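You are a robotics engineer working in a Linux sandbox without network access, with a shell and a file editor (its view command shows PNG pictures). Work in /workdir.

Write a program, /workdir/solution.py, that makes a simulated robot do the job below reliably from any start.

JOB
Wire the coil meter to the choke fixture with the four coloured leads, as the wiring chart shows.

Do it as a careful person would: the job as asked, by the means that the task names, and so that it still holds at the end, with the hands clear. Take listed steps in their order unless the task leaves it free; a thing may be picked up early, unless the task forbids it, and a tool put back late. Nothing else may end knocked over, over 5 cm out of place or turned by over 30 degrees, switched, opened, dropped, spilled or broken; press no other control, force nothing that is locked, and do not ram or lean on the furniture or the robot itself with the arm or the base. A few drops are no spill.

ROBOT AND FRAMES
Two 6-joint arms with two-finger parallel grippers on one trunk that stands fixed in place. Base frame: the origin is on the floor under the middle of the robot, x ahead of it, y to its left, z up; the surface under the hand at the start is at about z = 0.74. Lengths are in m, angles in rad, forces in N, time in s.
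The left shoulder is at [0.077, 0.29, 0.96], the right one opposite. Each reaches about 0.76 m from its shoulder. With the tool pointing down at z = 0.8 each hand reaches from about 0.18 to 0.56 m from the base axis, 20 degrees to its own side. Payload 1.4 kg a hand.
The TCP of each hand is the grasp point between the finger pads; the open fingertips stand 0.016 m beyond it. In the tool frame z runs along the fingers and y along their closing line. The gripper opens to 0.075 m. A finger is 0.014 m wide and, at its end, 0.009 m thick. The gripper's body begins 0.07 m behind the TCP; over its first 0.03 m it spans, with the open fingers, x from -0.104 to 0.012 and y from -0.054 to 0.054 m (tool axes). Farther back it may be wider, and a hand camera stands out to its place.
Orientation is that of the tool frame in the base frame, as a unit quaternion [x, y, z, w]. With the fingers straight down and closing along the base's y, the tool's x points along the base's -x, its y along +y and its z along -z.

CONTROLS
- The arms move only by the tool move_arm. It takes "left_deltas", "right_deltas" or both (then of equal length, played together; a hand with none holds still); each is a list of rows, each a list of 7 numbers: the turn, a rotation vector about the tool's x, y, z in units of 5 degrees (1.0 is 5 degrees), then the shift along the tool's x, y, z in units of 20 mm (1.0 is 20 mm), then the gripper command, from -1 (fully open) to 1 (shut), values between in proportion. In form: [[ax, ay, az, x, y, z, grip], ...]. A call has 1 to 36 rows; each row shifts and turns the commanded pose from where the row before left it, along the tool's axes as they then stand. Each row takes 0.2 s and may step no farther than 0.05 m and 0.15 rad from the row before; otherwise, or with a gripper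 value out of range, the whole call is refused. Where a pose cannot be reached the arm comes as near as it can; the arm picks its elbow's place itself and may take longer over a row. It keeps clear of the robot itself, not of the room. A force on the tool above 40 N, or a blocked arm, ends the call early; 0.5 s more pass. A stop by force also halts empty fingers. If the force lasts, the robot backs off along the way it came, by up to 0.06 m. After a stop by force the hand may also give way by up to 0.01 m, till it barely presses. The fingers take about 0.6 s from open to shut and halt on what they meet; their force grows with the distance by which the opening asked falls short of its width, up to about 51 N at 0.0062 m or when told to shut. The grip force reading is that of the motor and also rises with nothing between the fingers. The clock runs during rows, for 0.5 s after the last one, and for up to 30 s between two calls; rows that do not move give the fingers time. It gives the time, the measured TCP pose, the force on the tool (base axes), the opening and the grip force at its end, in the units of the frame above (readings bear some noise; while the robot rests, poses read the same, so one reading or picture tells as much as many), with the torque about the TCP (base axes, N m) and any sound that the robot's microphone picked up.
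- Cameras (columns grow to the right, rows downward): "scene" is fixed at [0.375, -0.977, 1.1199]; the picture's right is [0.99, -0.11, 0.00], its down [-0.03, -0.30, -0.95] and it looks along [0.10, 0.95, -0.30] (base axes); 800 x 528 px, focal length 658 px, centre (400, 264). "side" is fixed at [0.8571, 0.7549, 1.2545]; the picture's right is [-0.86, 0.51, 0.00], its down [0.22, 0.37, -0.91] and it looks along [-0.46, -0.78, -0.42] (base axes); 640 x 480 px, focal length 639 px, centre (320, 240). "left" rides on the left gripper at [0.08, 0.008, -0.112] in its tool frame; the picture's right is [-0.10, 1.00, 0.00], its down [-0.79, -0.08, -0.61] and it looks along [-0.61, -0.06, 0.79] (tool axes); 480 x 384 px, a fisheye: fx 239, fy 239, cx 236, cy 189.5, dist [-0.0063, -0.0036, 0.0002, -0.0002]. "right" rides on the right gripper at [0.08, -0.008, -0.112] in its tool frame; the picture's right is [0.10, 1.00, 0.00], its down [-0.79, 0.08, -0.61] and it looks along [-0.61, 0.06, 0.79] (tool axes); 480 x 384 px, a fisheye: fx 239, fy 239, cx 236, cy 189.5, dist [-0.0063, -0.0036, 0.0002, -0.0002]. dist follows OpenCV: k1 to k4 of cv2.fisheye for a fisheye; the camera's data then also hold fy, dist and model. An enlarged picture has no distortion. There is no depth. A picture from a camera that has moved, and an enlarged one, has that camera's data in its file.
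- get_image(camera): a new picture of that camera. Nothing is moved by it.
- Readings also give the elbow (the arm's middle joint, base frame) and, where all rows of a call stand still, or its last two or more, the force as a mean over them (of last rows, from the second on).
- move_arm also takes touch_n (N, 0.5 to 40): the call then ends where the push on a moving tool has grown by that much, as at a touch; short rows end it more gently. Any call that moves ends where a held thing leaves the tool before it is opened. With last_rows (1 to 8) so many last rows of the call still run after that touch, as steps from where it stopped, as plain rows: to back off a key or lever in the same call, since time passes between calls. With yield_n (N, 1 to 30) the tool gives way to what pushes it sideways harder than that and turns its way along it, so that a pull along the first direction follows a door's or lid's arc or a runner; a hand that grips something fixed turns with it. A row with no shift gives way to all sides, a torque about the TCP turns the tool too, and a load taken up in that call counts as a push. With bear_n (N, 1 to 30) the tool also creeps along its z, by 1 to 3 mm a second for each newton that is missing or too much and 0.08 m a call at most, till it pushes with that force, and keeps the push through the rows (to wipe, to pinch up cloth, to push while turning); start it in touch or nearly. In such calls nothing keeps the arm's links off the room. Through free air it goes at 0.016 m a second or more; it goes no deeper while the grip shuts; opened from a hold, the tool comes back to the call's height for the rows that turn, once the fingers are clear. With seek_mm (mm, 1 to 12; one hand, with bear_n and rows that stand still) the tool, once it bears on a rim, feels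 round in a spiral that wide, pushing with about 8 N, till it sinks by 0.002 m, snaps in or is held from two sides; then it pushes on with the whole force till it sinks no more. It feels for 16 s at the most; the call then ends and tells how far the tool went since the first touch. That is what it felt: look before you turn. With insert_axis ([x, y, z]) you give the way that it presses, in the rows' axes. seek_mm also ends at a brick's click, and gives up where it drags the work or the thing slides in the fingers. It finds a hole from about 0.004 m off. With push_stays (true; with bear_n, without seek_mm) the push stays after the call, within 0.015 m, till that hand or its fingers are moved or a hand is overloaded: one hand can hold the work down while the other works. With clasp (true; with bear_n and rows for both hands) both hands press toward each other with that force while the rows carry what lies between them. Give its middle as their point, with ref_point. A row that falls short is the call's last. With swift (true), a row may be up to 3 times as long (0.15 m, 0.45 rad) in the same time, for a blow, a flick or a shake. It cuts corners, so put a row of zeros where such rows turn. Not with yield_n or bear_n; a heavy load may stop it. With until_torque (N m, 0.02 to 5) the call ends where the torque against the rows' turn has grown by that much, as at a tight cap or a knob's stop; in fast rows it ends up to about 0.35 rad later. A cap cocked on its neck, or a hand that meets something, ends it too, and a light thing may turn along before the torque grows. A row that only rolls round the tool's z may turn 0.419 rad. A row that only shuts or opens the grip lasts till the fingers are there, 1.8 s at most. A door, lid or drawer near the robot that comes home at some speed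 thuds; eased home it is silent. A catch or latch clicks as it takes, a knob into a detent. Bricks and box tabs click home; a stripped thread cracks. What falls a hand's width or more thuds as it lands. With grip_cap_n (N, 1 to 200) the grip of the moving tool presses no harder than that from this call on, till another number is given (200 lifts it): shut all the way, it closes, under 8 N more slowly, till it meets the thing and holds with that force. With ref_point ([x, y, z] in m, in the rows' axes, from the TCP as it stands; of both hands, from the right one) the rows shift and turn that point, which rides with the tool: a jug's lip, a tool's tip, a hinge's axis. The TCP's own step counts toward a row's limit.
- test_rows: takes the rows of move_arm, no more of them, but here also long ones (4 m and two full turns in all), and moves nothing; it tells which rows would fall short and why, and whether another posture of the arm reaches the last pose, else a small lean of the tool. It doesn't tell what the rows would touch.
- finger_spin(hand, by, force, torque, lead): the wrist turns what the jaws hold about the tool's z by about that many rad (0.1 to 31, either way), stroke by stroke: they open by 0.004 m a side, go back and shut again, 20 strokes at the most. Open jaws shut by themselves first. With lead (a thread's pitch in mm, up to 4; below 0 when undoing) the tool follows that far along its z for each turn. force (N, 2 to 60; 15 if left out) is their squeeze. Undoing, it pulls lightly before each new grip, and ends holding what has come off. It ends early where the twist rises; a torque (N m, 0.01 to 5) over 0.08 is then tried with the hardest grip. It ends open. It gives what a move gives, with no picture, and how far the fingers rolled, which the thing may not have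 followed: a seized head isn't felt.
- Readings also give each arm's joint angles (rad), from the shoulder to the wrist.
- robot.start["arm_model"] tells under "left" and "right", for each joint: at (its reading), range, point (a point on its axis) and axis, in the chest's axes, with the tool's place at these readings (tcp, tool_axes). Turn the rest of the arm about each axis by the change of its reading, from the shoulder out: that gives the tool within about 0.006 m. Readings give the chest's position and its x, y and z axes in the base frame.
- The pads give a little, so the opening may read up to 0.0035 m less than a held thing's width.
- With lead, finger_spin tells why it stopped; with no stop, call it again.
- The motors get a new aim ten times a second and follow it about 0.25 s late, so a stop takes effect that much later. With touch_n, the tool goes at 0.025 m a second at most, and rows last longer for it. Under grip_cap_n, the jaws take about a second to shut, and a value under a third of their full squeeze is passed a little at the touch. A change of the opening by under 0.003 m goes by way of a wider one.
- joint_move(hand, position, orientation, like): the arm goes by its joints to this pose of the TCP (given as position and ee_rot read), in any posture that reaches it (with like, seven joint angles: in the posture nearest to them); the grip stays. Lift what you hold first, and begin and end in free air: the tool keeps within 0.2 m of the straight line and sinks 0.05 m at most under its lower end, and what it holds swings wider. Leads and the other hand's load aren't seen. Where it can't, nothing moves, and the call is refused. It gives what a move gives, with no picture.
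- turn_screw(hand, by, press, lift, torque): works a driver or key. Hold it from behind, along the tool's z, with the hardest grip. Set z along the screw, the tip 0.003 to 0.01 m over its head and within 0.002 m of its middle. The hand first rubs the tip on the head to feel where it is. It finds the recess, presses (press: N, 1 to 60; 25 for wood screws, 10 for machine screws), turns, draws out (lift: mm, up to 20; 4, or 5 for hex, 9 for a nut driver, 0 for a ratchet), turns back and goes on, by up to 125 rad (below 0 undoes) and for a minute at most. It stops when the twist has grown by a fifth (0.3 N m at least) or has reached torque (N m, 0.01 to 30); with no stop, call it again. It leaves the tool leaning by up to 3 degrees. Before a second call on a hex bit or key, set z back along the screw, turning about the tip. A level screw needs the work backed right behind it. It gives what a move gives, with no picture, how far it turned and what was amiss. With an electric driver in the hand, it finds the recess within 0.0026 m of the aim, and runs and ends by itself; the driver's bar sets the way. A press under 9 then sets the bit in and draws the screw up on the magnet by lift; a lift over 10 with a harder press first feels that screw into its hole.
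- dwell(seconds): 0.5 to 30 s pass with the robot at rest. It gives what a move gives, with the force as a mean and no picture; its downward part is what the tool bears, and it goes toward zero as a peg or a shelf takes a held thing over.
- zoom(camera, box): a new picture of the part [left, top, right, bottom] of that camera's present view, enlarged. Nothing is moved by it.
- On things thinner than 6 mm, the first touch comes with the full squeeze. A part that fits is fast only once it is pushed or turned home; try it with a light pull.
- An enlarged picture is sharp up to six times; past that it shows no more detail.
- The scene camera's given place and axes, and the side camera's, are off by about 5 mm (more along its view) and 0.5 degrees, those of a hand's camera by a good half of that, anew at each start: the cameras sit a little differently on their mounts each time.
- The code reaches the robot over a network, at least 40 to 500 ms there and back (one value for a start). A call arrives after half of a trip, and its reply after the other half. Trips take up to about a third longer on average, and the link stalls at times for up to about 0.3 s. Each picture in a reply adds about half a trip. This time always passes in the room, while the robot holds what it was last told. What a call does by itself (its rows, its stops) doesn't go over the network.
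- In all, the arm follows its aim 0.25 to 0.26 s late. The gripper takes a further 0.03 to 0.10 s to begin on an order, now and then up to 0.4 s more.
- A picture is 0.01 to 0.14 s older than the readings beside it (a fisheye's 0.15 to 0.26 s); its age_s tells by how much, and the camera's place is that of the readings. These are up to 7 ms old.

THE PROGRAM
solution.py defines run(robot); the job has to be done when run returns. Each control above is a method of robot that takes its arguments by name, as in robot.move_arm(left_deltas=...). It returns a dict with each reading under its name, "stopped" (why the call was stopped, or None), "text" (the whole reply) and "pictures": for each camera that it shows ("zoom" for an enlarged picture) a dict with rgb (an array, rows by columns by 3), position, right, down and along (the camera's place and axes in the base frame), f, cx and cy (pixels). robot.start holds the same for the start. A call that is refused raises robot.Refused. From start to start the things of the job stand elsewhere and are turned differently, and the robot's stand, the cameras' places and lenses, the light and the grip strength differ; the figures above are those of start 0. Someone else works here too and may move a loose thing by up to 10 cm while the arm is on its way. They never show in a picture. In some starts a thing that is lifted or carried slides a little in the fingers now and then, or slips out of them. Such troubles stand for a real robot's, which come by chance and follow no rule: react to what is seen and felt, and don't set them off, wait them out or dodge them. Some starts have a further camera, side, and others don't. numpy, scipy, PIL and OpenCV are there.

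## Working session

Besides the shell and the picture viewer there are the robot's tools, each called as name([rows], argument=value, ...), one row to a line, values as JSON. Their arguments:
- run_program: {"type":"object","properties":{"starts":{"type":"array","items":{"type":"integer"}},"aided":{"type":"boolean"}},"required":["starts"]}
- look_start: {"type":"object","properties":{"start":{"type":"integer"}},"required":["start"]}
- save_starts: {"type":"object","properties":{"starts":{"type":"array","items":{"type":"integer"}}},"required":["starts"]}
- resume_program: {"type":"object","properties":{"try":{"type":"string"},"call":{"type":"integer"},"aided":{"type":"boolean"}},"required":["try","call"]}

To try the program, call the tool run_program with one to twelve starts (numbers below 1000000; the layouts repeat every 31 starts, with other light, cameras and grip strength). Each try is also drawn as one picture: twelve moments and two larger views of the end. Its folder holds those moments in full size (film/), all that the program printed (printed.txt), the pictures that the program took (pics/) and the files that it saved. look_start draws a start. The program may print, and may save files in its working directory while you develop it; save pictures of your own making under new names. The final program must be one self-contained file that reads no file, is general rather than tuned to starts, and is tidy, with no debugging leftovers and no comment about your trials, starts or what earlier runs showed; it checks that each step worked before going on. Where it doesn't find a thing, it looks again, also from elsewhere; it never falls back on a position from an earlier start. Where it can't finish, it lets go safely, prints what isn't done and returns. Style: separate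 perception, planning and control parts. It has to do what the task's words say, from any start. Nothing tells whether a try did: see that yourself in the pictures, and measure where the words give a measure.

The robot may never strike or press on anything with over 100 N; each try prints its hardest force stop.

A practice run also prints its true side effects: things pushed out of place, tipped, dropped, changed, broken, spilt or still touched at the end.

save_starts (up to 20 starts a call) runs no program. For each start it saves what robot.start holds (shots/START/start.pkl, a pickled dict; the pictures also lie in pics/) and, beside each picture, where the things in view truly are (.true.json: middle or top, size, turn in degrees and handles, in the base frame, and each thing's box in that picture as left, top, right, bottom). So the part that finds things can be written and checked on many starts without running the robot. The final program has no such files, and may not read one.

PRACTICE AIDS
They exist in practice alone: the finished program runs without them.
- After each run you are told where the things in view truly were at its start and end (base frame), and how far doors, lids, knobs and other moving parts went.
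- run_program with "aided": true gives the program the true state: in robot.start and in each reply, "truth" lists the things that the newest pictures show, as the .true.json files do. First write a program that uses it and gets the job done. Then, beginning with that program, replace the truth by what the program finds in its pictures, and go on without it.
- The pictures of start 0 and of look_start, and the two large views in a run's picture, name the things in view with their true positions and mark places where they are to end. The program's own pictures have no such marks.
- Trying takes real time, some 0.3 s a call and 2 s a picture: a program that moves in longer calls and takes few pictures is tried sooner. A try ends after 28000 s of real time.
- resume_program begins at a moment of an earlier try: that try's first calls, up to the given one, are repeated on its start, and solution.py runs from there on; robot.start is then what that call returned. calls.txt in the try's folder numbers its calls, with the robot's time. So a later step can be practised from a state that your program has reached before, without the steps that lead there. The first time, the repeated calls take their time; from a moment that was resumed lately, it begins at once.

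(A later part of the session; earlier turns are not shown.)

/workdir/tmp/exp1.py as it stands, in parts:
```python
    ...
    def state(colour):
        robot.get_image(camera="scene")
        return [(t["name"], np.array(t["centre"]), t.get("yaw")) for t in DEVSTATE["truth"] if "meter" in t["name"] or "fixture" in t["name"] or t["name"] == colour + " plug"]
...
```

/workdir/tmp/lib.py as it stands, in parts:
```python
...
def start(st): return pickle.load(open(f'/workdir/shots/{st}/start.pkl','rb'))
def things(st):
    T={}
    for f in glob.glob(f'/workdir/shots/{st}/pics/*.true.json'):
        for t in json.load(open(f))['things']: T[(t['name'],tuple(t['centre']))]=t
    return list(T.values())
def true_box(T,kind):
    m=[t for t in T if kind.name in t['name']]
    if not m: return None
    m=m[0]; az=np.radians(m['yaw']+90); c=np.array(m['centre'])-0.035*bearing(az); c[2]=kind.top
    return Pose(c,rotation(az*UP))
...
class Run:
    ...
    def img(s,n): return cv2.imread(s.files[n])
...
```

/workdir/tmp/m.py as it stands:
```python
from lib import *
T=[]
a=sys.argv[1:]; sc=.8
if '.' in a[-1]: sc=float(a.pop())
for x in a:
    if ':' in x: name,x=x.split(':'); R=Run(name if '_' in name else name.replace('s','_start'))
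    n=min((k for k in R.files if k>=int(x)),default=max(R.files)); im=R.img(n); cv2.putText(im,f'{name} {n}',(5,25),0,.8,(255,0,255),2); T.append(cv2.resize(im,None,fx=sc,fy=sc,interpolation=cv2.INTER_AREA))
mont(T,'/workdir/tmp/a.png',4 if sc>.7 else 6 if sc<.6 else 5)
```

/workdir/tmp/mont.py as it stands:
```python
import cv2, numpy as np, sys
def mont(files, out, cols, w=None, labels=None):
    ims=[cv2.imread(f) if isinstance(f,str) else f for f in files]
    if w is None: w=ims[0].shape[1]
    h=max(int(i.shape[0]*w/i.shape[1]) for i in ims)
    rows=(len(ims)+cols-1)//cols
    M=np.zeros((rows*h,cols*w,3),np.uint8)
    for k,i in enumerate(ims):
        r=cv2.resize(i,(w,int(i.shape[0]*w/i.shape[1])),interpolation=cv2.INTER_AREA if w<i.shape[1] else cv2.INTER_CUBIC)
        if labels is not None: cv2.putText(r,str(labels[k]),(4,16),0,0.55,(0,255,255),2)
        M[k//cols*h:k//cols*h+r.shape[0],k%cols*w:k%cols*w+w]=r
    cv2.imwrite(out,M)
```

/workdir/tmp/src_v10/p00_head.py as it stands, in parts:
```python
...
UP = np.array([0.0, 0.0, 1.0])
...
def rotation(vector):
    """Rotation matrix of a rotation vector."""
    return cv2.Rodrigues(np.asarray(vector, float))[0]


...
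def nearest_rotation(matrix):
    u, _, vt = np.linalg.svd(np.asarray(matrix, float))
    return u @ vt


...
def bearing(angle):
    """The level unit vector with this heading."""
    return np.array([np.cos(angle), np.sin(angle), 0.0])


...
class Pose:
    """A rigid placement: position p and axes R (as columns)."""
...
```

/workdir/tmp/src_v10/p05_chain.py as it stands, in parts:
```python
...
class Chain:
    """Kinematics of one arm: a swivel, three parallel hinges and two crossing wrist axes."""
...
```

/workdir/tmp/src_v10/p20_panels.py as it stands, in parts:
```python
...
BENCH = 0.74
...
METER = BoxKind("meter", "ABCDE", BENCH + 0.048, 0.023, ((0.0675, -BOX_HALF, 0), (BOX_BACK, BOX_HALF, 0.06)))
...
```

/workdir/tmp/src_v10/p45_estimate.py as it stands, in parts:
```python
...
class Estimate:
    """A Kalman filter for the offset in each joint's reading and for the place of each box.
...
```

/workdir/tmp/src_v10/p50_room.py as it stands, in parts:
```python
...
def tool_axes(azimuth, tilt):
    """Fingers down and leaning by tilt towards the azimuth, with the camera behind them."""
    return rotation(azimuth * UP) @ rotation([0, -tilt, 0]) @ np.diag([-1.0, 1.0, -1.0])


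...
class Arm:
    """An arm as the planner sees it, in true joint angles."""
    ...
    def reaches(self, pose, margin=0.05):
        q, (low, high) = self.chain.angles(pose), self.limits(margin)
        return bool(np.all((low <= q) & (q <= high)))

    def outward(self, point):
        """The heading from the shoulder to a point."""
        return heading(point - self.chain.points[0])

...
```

```bash
cd /workdir/tmp; cat t43.py | head -50; python - <<'E'
from lib import *
s=start(3)
print(np.array(s['arm_model']['right']['range']))
print(np.array(s['arm_model']['right']['point']))
E
```

```text
from lib import *
W={'red':(0,1),'yellow':(1,0),'blue':(3,3),'green':(4,4)}
D4=float(sys.argv[1]) if len(sys.argv)>1 else -0.08
nrel=0
for st in range(31):
    d=start(st); T=things(st); chest=Pose(d['chest position'],nearest_rotation(np.array(d['chest axes']).T)); E=Estimate(); E.state[[3,9]]=D4
    arms=[Arm(s,Chain(d['arm_model'][s],chest),E) for s in ('left','right')]
    boxes={k:true_box(T,k) for k in KINDS}; m=boxes[METER].p; bench=Bench(m[0]-.215,m[1]-.63,m[1]+.4)
    L={c:[] for c in COLOURS}
    for t in T:
        if 'plug' in t['name']:
            h=np.radians(t['yaw']-90); p=np.array(t['centre'])+-0.003*bearing(h); p[2]=BENCH+PLUG_RADIUS; L[t['name'].split()[0]].append(lying_plug(p,h))
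    standing=[]; s=f'{st:2d} {m[0]:.2f} '; t0=time.time(); tm=0
    room=Room(boxes); s+=''.join('.' if in_the_open(arms,room,Track(p,0,0)) else c[0] for c in COLOURS for p in L[c])
    t1=time.time()
    for a in arms:
        for g in (PLUGGING_GRIP,Grip(np.radians(24))):
            q=side_spot(a,room,Errand(m,None,np.zeros((0,3)),[],bench),g)
            s+=' %.2f/%.2f'%((q.p[0]-bench.front,q.p[1]-m[1]) if q else (9,9))
        if q:
            ok=[any(a.reaches(Pose(pl,tool_axes(a.outward(pl),t)@rotation(a.sign*min(5*(pl[2]-BENCH-.14),1.5)*UP))) for t in np.arange(.4,1.9,.1)) for pl in [np.array([bench.front+b,q.p[1]-i*a.sign,BENCH+r]) for b,i,r in ((.16,.06,.6),(.27,.04,.25))]]
            s+=' '+''.join('+' if o else '-' for o in ok)
    s+=' %.1fs'%(time.time()-t1)
    for c in ('green','red','yellow','blue'):
        mate=None
        for k in (KINDS if c in('yellow','blue') else KINDS[::-1]):
            sock=boxes[k].apply(socket_place(W[c][KINDS.index(k)]))
            room=Room(boxes,standing,[p for v in L.values() for p in v]); t=time.time()
            az=[[plugging_azimuth(a,room,boxes[k],sock,held_pose(g)) for g in DIRECT_GRIPS] for a in arms]
            t=time.time()
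            pk=next(possible_picks(arms,room,boxes[k],Errand(sock,mate,np.zeros((0,3)),[],bench),[Track(p,0,0) for p in L[c]]),None); tm=max(tm,time.time()-t)
            s+=f'|{c[0]}{k.name[0]} '+''.join(str(sum(z is not None for z in a)) for a in az)
            if pk is None: s+=' NONE '
            else:
                s+=' '+pk.arm.side[0].upper()+('!' if pk.spot and not pk.regrip else '')+f'{np.degrees(pk.grip.tilt):.0f}'
                if pk.spot: nrel+=1; s+=f'>{np.linalg.norm(pk.spot.p-pk.track.pose.p)*100:.0f},{np.degrees(wrap(heading(pk.spot.R[:,2])-heading(pk.track.pose.R[:,2]))):.0f}'
                L[c].remove(pk.track.pose)
            standing.append(upright_plug(sock,0,0)); mate=sock
    print(s,f'{tm:.1f}s')
print(nrel)
[[-2.583  3.019]
 [-1.536  2.059]
 [ 0.     0.   ]
 [ 0.035  3.054]
 [-1.536  1.536]
 [ 0.035  3.107]
 [-2.059  2.059]]
[[ 0.06  -0.3   -0.041]
 [ 0.077 -0.29   0.   ]
 [ 0.077 -0.29   0.   ]
 [ 0.129 -0.262  0.257]
 [ 0.347 -0.141  0.295]
 [ 0.381 -0.121  0.221]
 [ 0.347 -0.14   0.186]]
```

```bash
cd /workdir/tmp; python - <<'E'
from lib import *
for st in (3,15):
    for t in things(st): print(st,{k:v for k,v in t.items() if k!='box'})
E
sed -n '/^def cable_points/,$p' /workdir/src/p30_plugs.py
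```

```text
3 {'name': 'red lead', 'centre': [0.498, -0.34, 0.743], 'corners': [[0.372, -0.317, 0.746], [0.592, -0.393, 0.742], [0.606, -0.359, 0.742], [0.386, -0.276, 0.746]], 'top_z': 0.747}
3 {'name': 'red plug', 'centre': [0.361, -0.268, 0.746], 'size': [0.013, 0.013, 0.052], 'yaw': -108.0, 'tilt': 90, 'foot_top_z': [0.74, 0.753]}
3 {'name': 'red plug', 'centre': [0.347, -0.31, 0.746], 'size': [0.013, 0.013, 0.052], 'yaw': -107.0, 'tilt': 90, 'foot_top_z': [0.739, 0.754]}
3 {'name': 'yellow lead', 'centre': [0.518, 0.479, 0.743], 'corners': [[0.389, 0.478, 0.746], [0.397, 0.435, 0.746], [0.631, 0.484, 0.742], [0.628, 0.512, 0.742]], 'top_z': 0.747}
3 {'name': 'yellow plug', 'centre': [0.363, 0.473, 0.746], 'size': [0.013, 0.013, 0.052], 'yaw': -79.0, 'tilt': 90, 'foot_top_z': [0.74, 0.753]}
3 {'name': 'yellow plug', 'centre': [0.371, 0.43, 0.746], 'size': [0.013, 0.013, 0.052], 'yaw': -79.0, 'tilt': 90, 'foot_top_z': [0.74, 0.753]}
3 {'name': 'blue lead', 'centre': [0.544, 0.192, 0.743], 'corners': [[0.429, 0.25, 0.746], [0.623, 0.111, 0.742], [0.644, 0.137, 0.742], [0.456, 0.285, 0.746]], 'top_z': 0.747}
3 {'name': 'blue plug', 'centre': [0.435, 0.301, 0.746], 'size': [0.013, 0.013, 0.052], 'yaw': -127.0, 'tilt': 90, 'foot_top_z': [0.74, 0.753]}
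3 {'name': 'blue plug', 'centre': [0.408, 0.266, 0.746], 'size': [0.013, 0.013, 0.052], 'yaw': -127.0, 'tilt': 90, 'foot_top_z': [0.74, 0.753]}
3 {'name': 'green lead', 'centre': [0.487, -0.396, 0.743], 'corners': [[0.362, -0.391, 0.746], [0.361, -0.413, 0.746], [0.595, -0.412, 0.744], [0.596, -0.38, 0.746]], 'top_z': 0.747}
3 {'name': 'green plug', 'centre': [0.336, -0.393, 0.746], 'size': [0.013, 0.013, 0.052], 'yaw': -88.0, 'tilt': 90, 'foot_top_z': [0.74, 0.753]}
3 {'name': 'green plug', 'centre': [0.335, -0.415, 0.746], 'size': [0.013, 0.013, 0.052], 'yaw': -85.0, 'tilt': 90, 'foot_top_z': [0.739, 0.754]}
3 {'name': 'choke fixture', 'centre': [0.513, -0.108, 0.771], 'size': [0.196, 0.145, 0.063], 'yaw': -85.0, 'tilt': 0, 'foot_top_z': [0.74, 0.803]}
3 {'name': 'coil meter', 'centre': [0.537, 0.115, 0.795], 'size': [0.196, 0.145, 0.108], 'yaw': -90.0, 'tilt': 0, 'foot_top_z': [0.74, 0.849]}
15 {'name': 'red lead', 'centre': [0.45, -0.279, 0.744], 'corners': [[0.328, -0.231, 0.746], [0.526, -0.353, 0.746], [0.551, -0.326, 0.742], [0.358, -0.192, 0.746]], 'top_z': 0.747}
15 {'name': 'red plug', 'centre': [0.336, -0.179, 0.746], 'size': [0.013, 0.013, 0.052], 'yaw': -120.0, 'tilt': 90, 'foot_top_z': [0.739, 0.754]}
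15 {'name': 'red plug', 'centre': [0.306, -0.218, 0.746], 'size': [0.013, 0.013, 0.052], 'yaw': -120.0, 'tilt': 90, 'foot_top_z': [0.739, 0.754]}
15 {'name': 'yellow lead', 'centre': [0.461, 0.39, 0.743], 'corners': [[0.334, 0.408, 0.746], [0.563, 0.341, 0.742], [0.574, 0.367, 0.742], [0.347, 0.45, 0.746]], 'top_z': 0.747}
15 {'name': 'yellow plug', 'centre': [0.323, 0.458, 0.746], 'size': [0.013, 0.013, 0.052], 'yaw': -108.0, 'tilt': 90, 'foot_top_z': [0.74, 0.753]}
15 {'name': 'yellow plug', 'centre': [0.309, 0.416, 0.746], 'size': [0.013, 0.013, 0.052], 'yaw': -108.0, 'tilt': 90, 'foot_top_z': [0.74, 0.753]}
15 {'name': 'blue lead', 'centre': [0.433, 0.138, 0.743], 'corners': [[0.308, 0.165, 0.746], [0.531, 0.08, 0.742], [0.544, 0.111, 0.742], [0.324, 0.206, 0.746]], 'top_z': 0.747}
15 {'name': 'blue plug', 'centre': [0.3, 0.216, 0.746], 'size': [0.013, 0.013, 0.052], 'yaw': -112.0, 'tilt': 90, 'foot_top_z': [0.74, 0.753]}
15 {'name': 'blue plug', 'centre': [0.284, 0.175, 0.746], 'size': [0.013, 0.013, 0.052], 'yaw': -112.0, 'tilt': 90, 'foot_top_z': [0.74, 0.753]}
15 {'name': 'green lead', 'centre': [0.445, -0.3, 0.744], 'corners': [[0.316, -0.301, 0.746], [0.323, -0.335, 0.746], [0.555, -0.299, 0.745], [0.552, -0.27, 0.743]], 'top_z': 0.747}
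15 {'name': 'green plug', 'centre': [0.29, -0.302, 0.746], 'size': [0.013, 0.013, 0.052], 'yaw': -87.0, 'tilt': 90, 'foot_top_z': [0.739, 0.754]}
15 {'name': 'green plug', 'centre': [0.298, -0.339, 0.746], 'size': [0.013, 0.013, 0.052], 'yaw': -82.0, 'tilt': 90, 'foot_top_z': [0.739, 0.754]}
15 {'name': 'coil meter', 'centre': [0.487, 0.115, 0.795], 'size': [0.196, 0.145, 0.108], 'yaw': -90.0, 'tilt': 0, 'foot_top_z': [0.741, 0.849]}
15 {'name': 'choke fixture', 'centre': [0.498, -0.127, 0.771], 'size': [0.196, 0.145, 0.063], 'yaw': -100.0, 'tilt': 0, 'foot_top_z': [0.74, 0.803]}
def cable_points(view, colour):
    """Where a view from above shows a lead, as points on the bench."""
    mask = coloured(view.rgb, colour) > 0.4
    points = view.on_level(np.argwhere(mask)[:, ::-1], BENCH)
    return 0.004 * np.unique(np.round(points / 0.004), axis=0)


def cable_runs(points, plugs):
    """The unbroken runs of cable points that lead away from some plugs."""
    near = points[np.linalg.norm(points - plugs[0], axis=1) < 0.36]
    labels = fclusterdata(np.vstack([plugs, near])[:, :2], 0.013, "distance")
    return [run for label in set(labels[:len(plugs)]) if len(run := near[labels[len(plugs):] == label])]


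def cable_holds(points, end):
    """Where a cable lies straight and alone, posed like a plug pointing to its end, and how far that is."""
    points = points[np.linalg.norm(points - end, axis=1) < 0.22]
    if not len(points):
        return
    apart = cdist(points, points)
    ways = dijkstra(apart * (apart < 0.013), indices=np.linalg.norm(points - end, axis=1).argmin())
    for way in np.arange(0.06, 0.2, 0.015):
        k = np.abs(ways - way).argmin()
        around = apart[k] < 0.02
        if abs(ways[k] - way) < 0.005 and around.sum() > 7 and np.ptp(ways[around]) < 0.06:
            middle = points[around].mean(axis=0)
            hold = lying_plug(middle + PLUG_RADIUS * UP, heading(ways[around] @ (middle - points[around])))
            if np.abs(hold.local(points[around])[:, 1]).max() < 0.008:
                yield hold, way


def cable_at(view, colour, hold):
    """A hold on a cable, shifted sideways to where a close view shows the cable; or None."""
    points = view.on_level(np.argwhere(coloured(view.rgb, colour) > 0.5)[:, ::-1], BENCH + 0.003)
    _, aside, along = hold.local(points).T
    aside = aside[(np.abs(aside) < 0.02) & (np.abs(along) < 0.008)]
    return hold.shifted(np.median(aside) * hold.R[:, 1]) if len(aside) > 20 else None


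def leads_beside(view, plug, opening):
    """Whether fingers with this opening would come down on some lead beside a plug."""
    across = np.outer([-1, 1], opening / 2 + np.array([0, 0.002, 0.004])).ravel()
    places = np.stack(np.meshgrid([-0.003], across, np.linspace(-0.018, 0.008, 9)), axis=-1)
    rgb = sample(view.rgb, view.project(plug.apply(places[:, 0])))
    return max(coloured(rgb, colour).max() for colour in COLOURS) > 0.6


def standing_gap(view, colour, socket, fingers=None):
    """How far the body of the plug in a socket is above the panel; None if there is none."""
    plug = upright_plug(socket, heading(socket - view.pose.p), 0.003)
    track = sight_plug(view, colour, expected(plug, [0.0004, 0.0008, 0.004], [0.02, 0.02]), fingers, 0.45)
    return None if track is None else track.pose.p[2] - PLUG_HALF - socket[2]


def distinct(tracks):
    """The tracks that are not None, and of those that show the same plug only the first."""
    kept = []
    for track in filter(None, tracks):
        if all(np.linalg.norm(track.pose.p - other.pose.p) > 0.011 for other in kept):
            kept.append(track)
    return kept
```

```bash
cd /workdir/tmp; python m.py 034s108:196 238 250 272 312 326 377 456 034s97:260 300 034s117:345 380 0.9
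```

```text
(no output)
```

View /workdir/tmp/a.png

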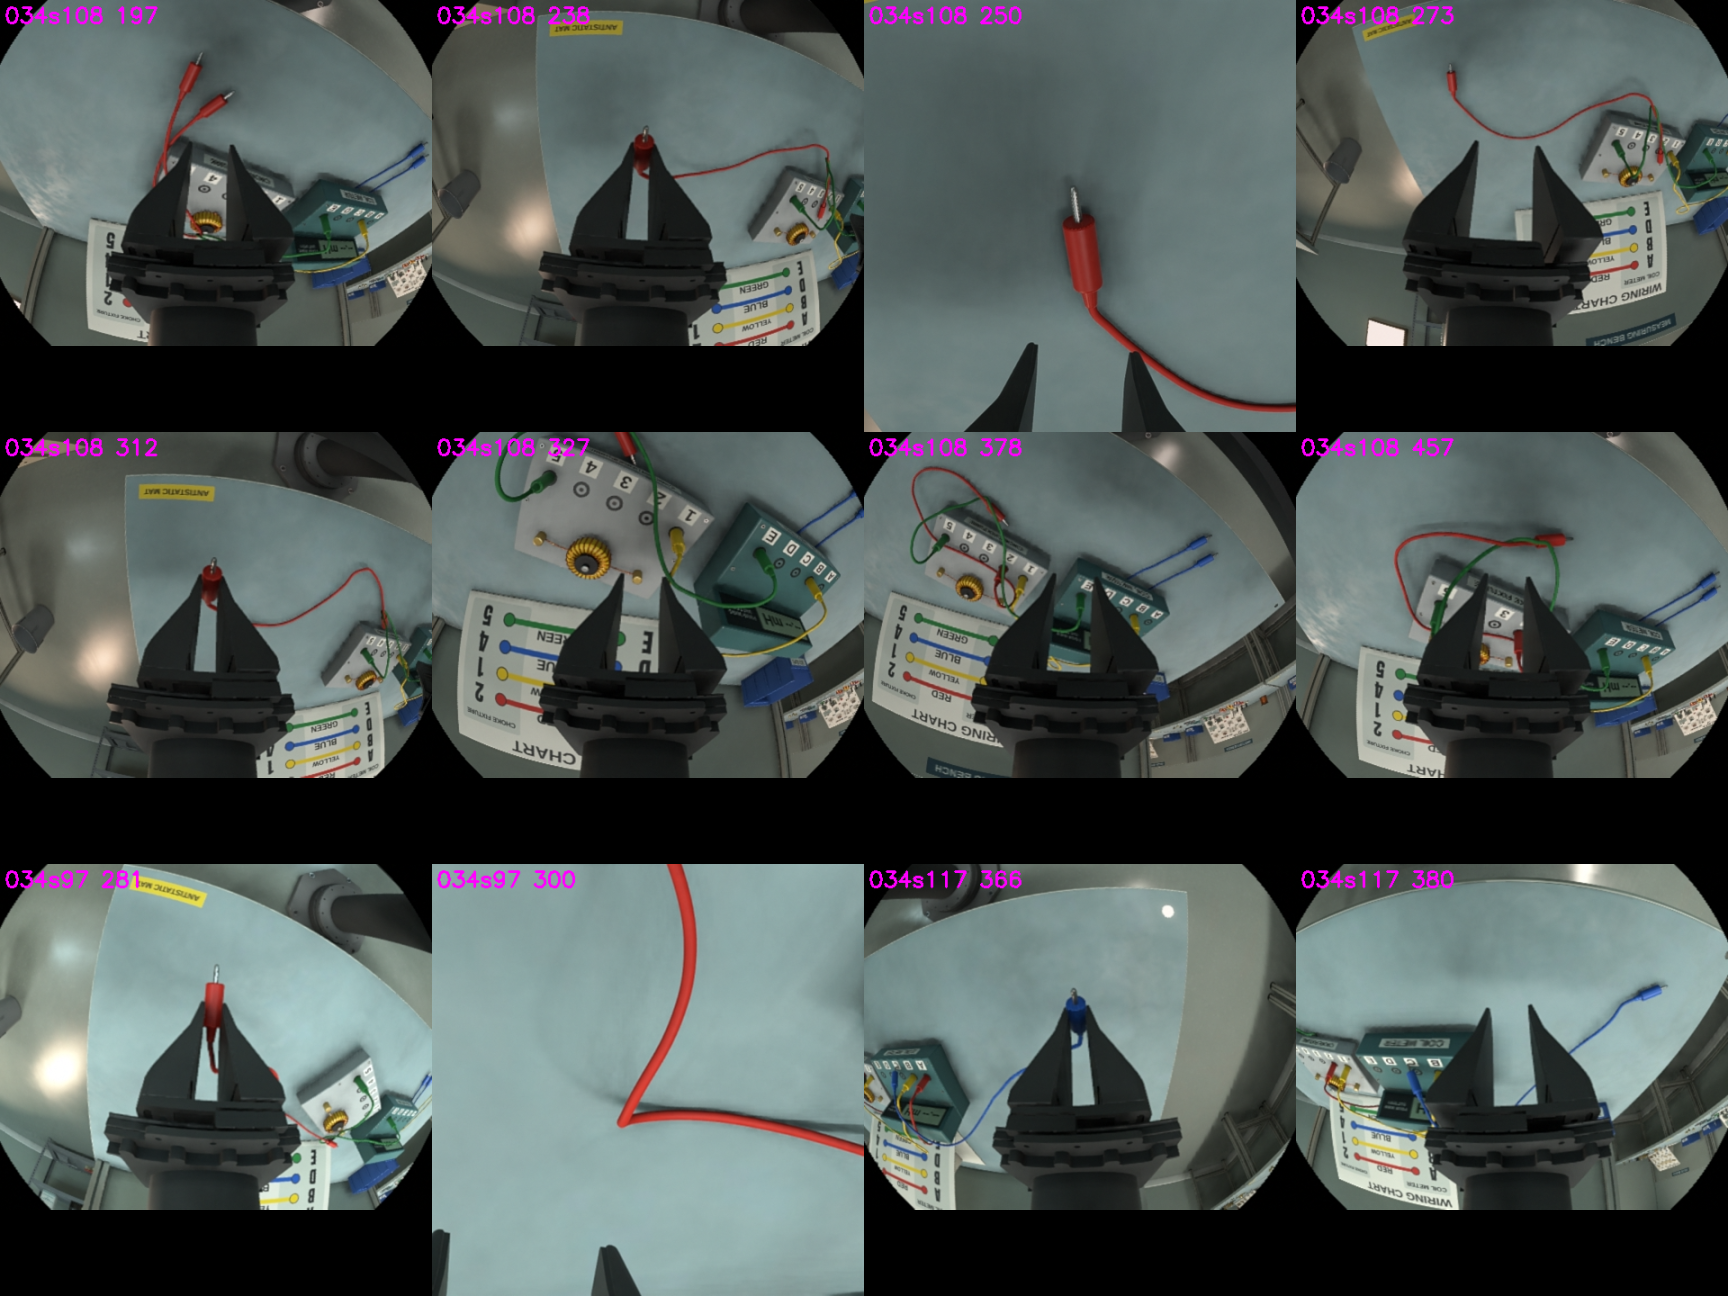

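```bash
cd /workdir; grep -h " play " runs/03[2-4]*/log.txt | grep -oE "(stopped in|out of reach|row [0-9]+).*" | sed -E 's/[0-9.]+/N/g' | sort | uniq -c | sort -rn | cut -c1-420 | head -12; cd tmp; python - <<'E'
from lib import *
T=[cv2.imread('/workdir/start0/pics/000_scene.png'),cv2.imread('/workdir/start0/pics/000_side.png')]
R=Run('034_start96'); T.append(cv2.resize(R.img(770),None,fx=1.4,fy=1.4))
R=Run('034_start117'); T.append(cv2.resize(R.img(366),None,fx=1.4,fy=1.4))
mont(T,'/workdir/tmp/a.png',2)
import glob
for st in range(0,31,3):
    d=start(st); print(st,{k:np.round(v['position'],2) for k,v in d['pictures'].items() if k in('scene','side')}, true_box(things(st),METER).p[:2])
E
```

```text
      8 stopped in row N (left hand): the force on the tool passed its limit at N N (the readings are from after the stop); the commanded pose is now the measured one)
      6 stopped in row N (right hand): the arm was blocked (hand on something outside); the commanded pose is now the measured one)
      6 stopped in row N (left hand): the arm was blocked; the commanded pose is now the measured one)
      2 stopped in row N (right hand): the force on the tool passed its limit at N N (the readings are from after the stop); the commanded pose is now the measured one)
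      2 stopped in row N (left hand): the held thing left the tool; the commanded pose is now the measured one)
      2 out of reach, approached as far as the arm can: row N (row N: the arm would meet the robot's body; short by N m and N rad))
      1 stopped in row N (left hand): the arm was blocked (hand on something outside); the commanded pose is now the measured one)
      1 out of reach, approached as far as the arm can: row N (row N: the arm would meet the robot's body; short by N m and N rad) stops so far: N)
0 {'scene': array([ 0.38, -0.98,  1.12]), 'side': array([0.86, 0.75, 1.25])} [0.452 0.065]
3 {'scene': array([0.63, 0.03, 2.24]), 'side': array([0.11, 0.89, 1.13])} [0.502 0.115]
6 {'scene': array([-0.03, -0.75,  1.12]), 'side': array([ 0.15, -1.61,  1.27])} [0.502 0.115]
9 {'scene': array([ 0.04, -0.88,  1.17]), 'side': array([0.15, 0.75, 1.17])} [0.453 0.015]
12 {'scene': array([-0.16, -0.87,  1.08]), 'side': array([0.32, 0.87, 1.17])} [0.452 0.065]
15 {'scene': array([ 0.36, -0.89,  1.19]), 'side': array([0.54, 0.91, 1.29])} [0.452 0.115]
18 {'scene': array([ 0.13, -0.91,  1.24]), 'side': array([0.03, 0.76, 1.24])} [0.452 0.065]
21 {'scene': array([ 0.69, -0.03,  1.8 ]), 'side': array([-0.07, -0.76,  1.19])} [0.403 0.165]
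24 {'scene': array([0.13, 0.96, 1.17]), 'side': array([ 0.16, -0.71,  1.17])} [0.503 0.215]
27 {'scene': array([0.63, 0.13, 1.88]), 'side': array([-0.02,  0.89,  1.12])} [0.452 0.165]
30 {'scene': array([ 0.1 , -0.84,  1.12]), 'side': array([0.8 , 0.83, 1.28])} [0.453 0.115]
```

View /workdir/tmp/a.png

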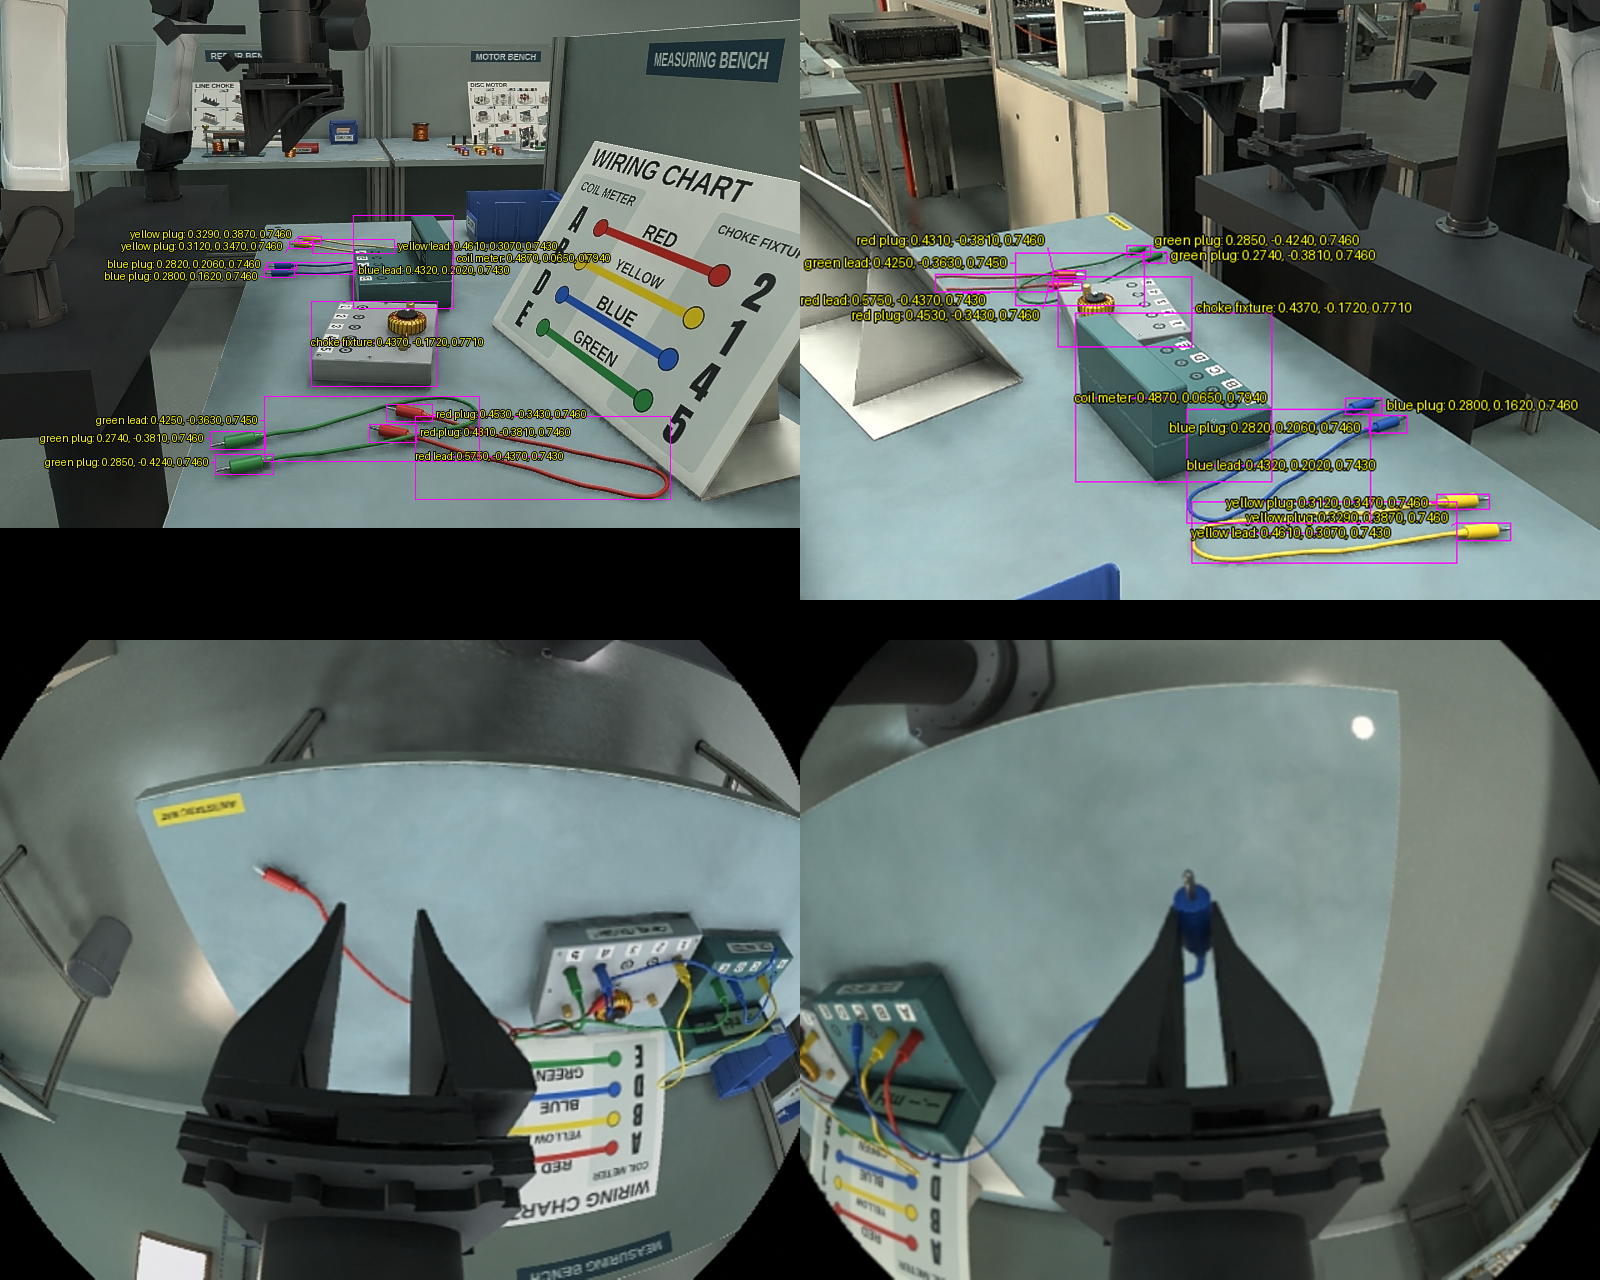

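```bash
cd /workdir/tmp; python - <<'E'
from lib import *
d=start(3); chest=Pose(d['chest position'],nearest_rotation(np.array(d['chest axes']).T)); E=Estimate(); E.state[[3,9]]=-0.05
a=Arm('right',Chain(d['arm_model']['right'],chest),E)
sh=a.chain.points[0]
print('rows: height; cols: radial; entry: first tilt')
rs=np.arange(0.25,0.74,0.04); print('    ',' '.join('%.2f'%r for r in rs))
for h in np.arange(0.2,0.9,0.05):
    s=''
    for r in rs:
        pl=np.array([sh[0],sh[1],BENCH+h])+r*bearing(-0.3)
        t=next((t for t in np.arange(.4,2.6,.1) if a.reaches(Pose(pl,tool_axes(a.outward(pl),t)@rotation(a.sign*min(5*(h-.14),1.5)*UP)))),None)
        s+=' %4.1f'%t if t else '    -'
    print('%.2f'%h+s)
E
cd /workdir; grep -h TUG runs/034_start108/log.txt | head -30 | cut -c1-90
```

```text
rows: height; cols: radial; entry: first tilt
     0.25 0.29 0.33 0.37 0.41 0.45 0.49 0.53 0.57 0.61 0.65 0.69 0.73
0.20  0.4  0.4  0.4  0.4  0.4  0.4  0.4  0.4  0.6  0.7  0.9  1.1  1.3
0.25  0.4  0.4  0.4  0.4  0.4  0.4  0.4  0.5  0.7  0.8  1.0  1.1  1.3
0.30  0.4  0.4  0.4  0.4  0.4  0.4  0.5  0.6  0.7  0.9  1.0  1.2  1.4
0.35  0.4  0.4  0.4  0.4  0.4  0.5  0.6  0.7  0.8  1.0  1.1  1.3  1.5
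0.40  0.6  0.5  0.5  0.5  0.6  0.6  0.7  0.8  0.9  1.0  1.2  1.4  1.6
0.45  0.7  0.7  0.7  0.7  0.7  0.7  0.8  0.9  1.0  1.2  1.3  1.5  1.8
0.50  0.9  0.8  0.8  0.8  0.8  0.9  1.0  1.1  1.2  1.3  1.5  1.7    -
0.55  1.0  1.0  1.0  1.0  1.0  1.1  1.2  1.3  1.4  1.5  1.6  2.0    -
0.60  1.2  1.1  1.1  1.2  1.2  1.3  1.3  1.4  1.5  1.7  1.9    -    -
0.65  1.3  1.3  1.3  1.4  1.4  1.5  1.5  1.6  1.8  1.9    -    -    -
0.70  1.5  1.5  1.5  1.6  1.6  1.7  1.7  1.9  2.0    -    -    -    -
0.75  1.7  1.7  1.7  1.8  1.8  1.9  2.0  2.2    -    -    -    -    -
0.80  1.9  1.9  2.0  2.0  2.1  2.2  2.4    -    -    -    -    -    -
0.85  2.2  2.2  2.2  2.3  2.4    -    -    -    -    -    -    -    -
#211 355s TUG 4.8 [0.347 -0.190 0.808] [0.100 -0.200 -0.800] 11.3
#212 357s TUG 4.5 [0.370 -0.204 0.863] [-0.2 0.7 -1.5] 11.3
#213 359s TUG 3.0 [0.377 -0.208 0.922] [0.200 0.500 -1.200] 11.3
#214 361s TUG 3.7 [0.378 -0.209 0.980] [0.600 -0.700 -0.900] 11.3
#215 363s TUG 4.3 [0.378 -0.209 1.040] [0.500 -0.300 -0.600] 11.3
#216 365s TUG 1.808 [0.377 -0.207 1.100] [-0.1 -0.2 -1.6] 11.3
#217 367s TUG 3.3 [0.378 -0.207 1.160] [-2.0 -0.4 -3.4] 11.3
#218 368s TUG 5.3 [0.380 -0.207 1.215] [-0.2 -0.4 -1.7] 11.3
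#219 370s TUG 10.3 [0.378 -0.208 1.270] [1.6 0.9 0.1] 11.3
#220 372s TUG 12.1 [0.4 -0.2 1.3] [-1.1 -1.3 -5.1] 11.3
#221 374s TUG 15.9 [0.4 -0.3 1.3] [0.2 0.3 -6.0] 11.3
#222 375s TUG 19.5 [0.3 -0.3 1.3] [1.1 -0.1 -3.5] 11.3
#223 377s TUG 33.9 [0.3 -0.3 1.3] [2.3 2.7 -3.2] 11.3
#224 379s TUG 15.3 [0.3 -0.4 1.3] [0.6 0.7 -1.6] 11.3
#225 380s TUG 3.4 [0.291 -0.403 1.270] [-0.400 1.200 0.900] 11.3
#226 382s TUG 2.8 [0.315 -0.409 1.216] [0.0 0.4 1.5] 11.3
#227 384s TUG 1.980 [0.339 -0.414 1.164] [0.800 1.000 0.800] 11.3
#228 385s TUG 3.1 [0.365 -0.420 1.108] [-0.600 -0.700 -1.200] 11.3
#229 387s TUG 1.738 [0.388 -0.425 1.061] [-0.200 -0.300 0.800] 11.3
#230 388s TUG 1.462 [0.415 -0.429 1.007] [-0.600 0.600 0.100] 11.3
#231 390s TUG 1.415 [0.423 -0.439 0.946] [1.8 -0.3 0.2] 11.3
#232 392s TUG 2.4 [0.420 -0.449 0.883] [1.200 -0.200 0.300] 11.3
#233 393s TUG 2.2 [0.419 -0.460 0.830] [0.400 -0.100 0.500] 11.3
#234 395s TUG 4.8 [0.388 -0.465 0.781] [1.100 -0.900 -0.300] 11.3
#235 396s TUG 4.4 [0.328 -0.463 0.764] [1.7 -0.6 -0.3] 11.3
#287 476s TUG 1.255 [0.331 -0.461 0.811] [-0.800 0.100 -0.800] 11.2
#288 478s TUG 2.6 [0.317 -0.456 0.866] [0.2 -0.1 -1.6] 11.2
#289 480s TUG 2.9 [0.312 -0.455 0.923] [-0.700 1.000 -0.500] 11.2
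#290 482s TUG 3.0 [0.311 -0.456 0.983] [1.200 -0.100 -0.200] 11.2
#291 484s TUG 3.0 [0.312 -0.454 1.036] [-1.2 -0.4 -2.0] 11.2
```

```bash
cd /workdir; python - <<'E'
import glob,re,numpy as np
for f in sorted(glob.glob('runs/03[34]*/log.txt')):
    cur=[];
    for l in open(f):
        if ' TUG ' in l:
            p=l.split(); v=re.findall(r'\[([^\]]*)\]',l); pos=np.array(v[0].split(),float); F=np.array(v[1].split(),float)
            cur.append((p[0],float(p[3]),pos[2],F[2]))
        elif cur and (' END ' in l or ' EDGE ' in l or 'SNAG' in l):
            top=[c for c in cur if c[2]>1.2]
            print(f[5:17],cur[0][0],' '.join('%2.0f/%2.0f'%(c[1],c[3]) for c in top)); cur=[]
E
```

```text
033_start63/ #142  4/-2  5/-2  6/ 2  5/ 1  5/ 1  2/ 2  2/ 0
033_start66/ #138  8/ 0  4/ 1  3/-4  4/-1  3/-0  2/-0  2/ 1
033_start67/ #121  4/ 0  5/-2  5/-4  4/ 0  4/-4  5/-4  3/-0  3/-1
033_start69/ #161  5/-5  5/-0  5/ 1  4/ 1  6/ 1  8/-0  4/-2  5/ 0  3/ 0
033_start82/ #218 88/-15 44/-4
033_start82/ #291  6/ 3 30/-9 49/-7 50/-8 10/ 2  7/ 0  6/ 0  6/-2
033_start82/ #429  3/-3  5/-1  3/ 3  2/-0  3/-0  4/ 2  3/-0  4/-2  4/ 1  4/-2
033_start82/ #626  5/-2  4/-2  6/-1  5/ 2  4/ 2  4/ 0  3/ 1  5/ 2
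033_start86/ #144  5/ 1  3/-2  6/ 3  7/-4  5/ 1  4/-1  8/ 1  2/ 1  2/-1
033_start86/ #331  4/-2  6/-1  6/ 3  7/-1  7/-2  8/-2  7/-0  7/ 1  4/-1
033_start86/ #506  7/-0  3/ 2  8/-1  4/ 4  6/-0  5/ 1  4/-0  5/-2  3/ 0
033_start91/ #135  1/ 1  6/-2  9/-0  8/ 0  7/ 1  6/-4 10/-4  8/ 2
034_start102 #128  7/-1  9/-3  8/-2  8/ 0  8/ 3  5/-2  8/ 1  7/ 1  6/ 1
034_start107 #227 
034_start107 #271 44/-5  8/ 0  4/ 3  2/ 1  2/ 1  3/ 1  2/ 1  2/-1  2/-0
034_start107 #300  6/ 1  7/-1  6/-1  5/ 3  2/ 0
034_start107 #462  4/ 1  4/ 2  8/ 2  7/ 2  5/-0  5/ 0  7/-3  3/-2  5/-2  4/ 1
034_start108 #211  5/-2 10/ 0 12/-5 16/-6 20/-4 34/-3 15/-2  3/ 1  3/ 2
034_start108 #287  2/-1  5/-1  6/ 2  5/ 1  3/ 1  3/-4  3/ 1
034_start108 #504  4/-5  4/ 0  3/-1  3/ 0  2/ 0  2/ 0  2/ 2  1/ 1  3/ 0
034_start108 #532  1/-2  3/-1  3/ 2  2/ 0  2/ 1
034_start108 #591  1/ 2  2/-1  2/-1  2/ 3  2/ 0  1/ 1  1/ 1
034_start108 #617  6/ 0  2/-3  6/ 2  6/ 0  4/-1
034_start108 #676  3/-1  4/-1  5/ 1  4/ 2  4/ 1  3/ 1  2/ 0
034_start108 #893  5/-2  3/-2  6/-2  6/ 0  7/ 2  5/-0  5/-2  2/ 1  3/ 1  3/ 2
034_start108 #923  3/ 4  7/-1  5/ 0  4/-2  6/-2
034_start111 #133  4/-2  6/ 1 11/ 1  8/ 1  6/ 0  6/ 3  6/-2  2/-1  4/ 2  4/-0  3/ 1
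034_start111 #164  2/ 0  3/-1  7/ 2  2/ 3  3/-1
034_start111 #223  6/-1  5/-0  7/-2  6/-1  4/-0  5/-0  4/-0  4/ 0
034_start111 #250  2/-2  3/-2  4/ 0  4/ 0  3/ 0
034_start111 #411  3/-2  3/-4  0/ 1  2/ 2  1/ 2  1/ 1  3/ 1  2/-1  2/-0  4/-3  5/ 0  2/ 0
034_start111 #441  6/-0  5/-2  6/ 1  6/-4  6/ 0
034_start111 #465  5/-2  6/-2  8/ 1  7/ 0  7/ 0
034_start111 #490  4/-4  4/ 2  4/ 1  7/ 1  4/ 1
034_start113 #222  6/ 1  7/-0  7/ 0  7/ 1  4/ 1  5/ 1  3/ 1  6/ 1  3/ 0
034_start113 #404 39/-9 12/ 3  8/-0  9/ 1 10/ 1  9/-2  9/ 1  8/ 0
034_start113 #536  5/-0  6/-2  8/ 2  4/ 1  6/ 2  6/ 0  4/ 1  6/ 0  6/ 1  6/ 1  6/ 0
034_start113 #565  7/ 1  6/ 0  8/-3  5/ 0  7/ 0
034_start117 #131  3/ 4  3/-1  6/-3  5/ 1  4/ 0  4/-1  2/ 1  2/ 1  2/-2
034_start117 #337  4/ 1  6/-2  6/-2  4/ 0  5/ 1  5/-2  3/-2  4/-2  4/-3  3/ 0
034_start117 #415  7/ 0  5/-1  9/-2 11/-2 10/-1  5/ 0  5/ 0
034_start117 #560  7/-4  6/-1  8/ 2  6/ 2  7/-1  5/ 3  5/ 1  4/ 0
034_start122 #129  4/-0  5/-3  5/-1  1/-0  2/-2  2/ 1  1/ 1  3/ 0
034_start122 #243  1/-1  4/-2  5/ 0  2/ 3  4/ 2  3/ 3  3/ 1  4/-4  4/ 3
034_start94/ #136 
034_start94/ #167  5/ 1  6/ 1  7/ 0  7/-3  5/ 1  5/ 0  6/-1  4/-2  3/ 1  3/-2
034_start94/ #197  2/-2  3/-0  4/ 1  3/ 2  3/ 1  1/ 0
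034_start94/ #402 68/-2 71/-2 77/ 0 82/ 0 80/ 0 77/ 1 71/ 1 71/-2 69/ 0 64/-1
034_start94/ #433 
034_start94/ #484 70/-1 75/-3 80/-2 84/ 0 81/-1 74/-1 71/ 0 72/ 1 67/ 1
034_start94/ #611 52/ 0 59/ 1 61/-0 61/-1 59/ 1 61/ 0 60/ 0 58/ 0 54/ 0
034_start94/ #642 
034_start94/ #691 76/-1 80/-0 87/-1 87/-2 86/-1 82/ 2 76/-2 76/ 2 71/ 0 67/ 0
034_start94/ #774 61/-0 66/-1 72/ 3 75/-0 73/ 2 72/ 2 65/ 1 66/-0 63/ 2 59/ 0
034_start94/ #860 66/-1 72/ 1 79/-1 81/ 0 77/-2 71/ 2 71/ 0 69/ 2 65/-0
034_start94/ #941 60/-1 67/-1 72/-2 72/ 1 70/ 2 67/ 1 66/ 1 62/-0 56/ 2
034_start94/ #972 
034_start96/ #135  3/-2  4/-3  6/ 0  6/-2  5/-1  6/ 2  4/ 1  3/-1
034_start96/ #163  4/ 0  7/-1  3/ 4  6/-2  4/-2
034_start96/ #269  1/ 1  2/ 0  4/-0  3/ 2  2/-1  3/-0  2/-1  1/-2  1/ 1  1/-1
034_start96/ #609  5/-1 11/-1 30/-1 25/-2 25/-5 28/-1 21/-4 29/-5  6/ 0  4/-4
034_start96/ #663 12/-2 21/-4 44/-4 27/-4 17/-0  8/-3  4/ 0  4/-0
034_start96/ #725  8/-1 12/-2 38/-3 21/-4  8/-0  5/-0  5/-2
034_start96/ #784  5/-2 15/-3 42/-8 30/-1 15/ 0  7/ 2  4/-1  4/ 3  4/-3
034_start96/ #945  8/-0  8/-2 10/ 2  9/-2  9/ 0 10/-3 13/-2 13/ 1  8/ 0  6/ 1
034_start97/ #131  8/-1  6/-2  9/ 1  6/ 0  5/-3  2/-1  4/-2  2/ 0
034_start97/ #159  5/-0  6/ 0  7/-1  5/-4  2/ 2
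034_start97/ #253  7/ 2  8/ 1  5/-4  7/-2  6/-1  6/-2  9/-4  9/ 1  7/ 1  6/-4
034_start97/ #313  3/-2  5/ 3  3/ 1  3/-2  6/-2  5/-2  3/ 0  3/-3
034_start97/ #340  3/ 3  5/-1  2/-4  6/ 4  3/ 0
034_start98/ #120  7/ 1  6/-1  5/ 1  2/-2  5/-2  2/-1  5/-4  3/-0
```

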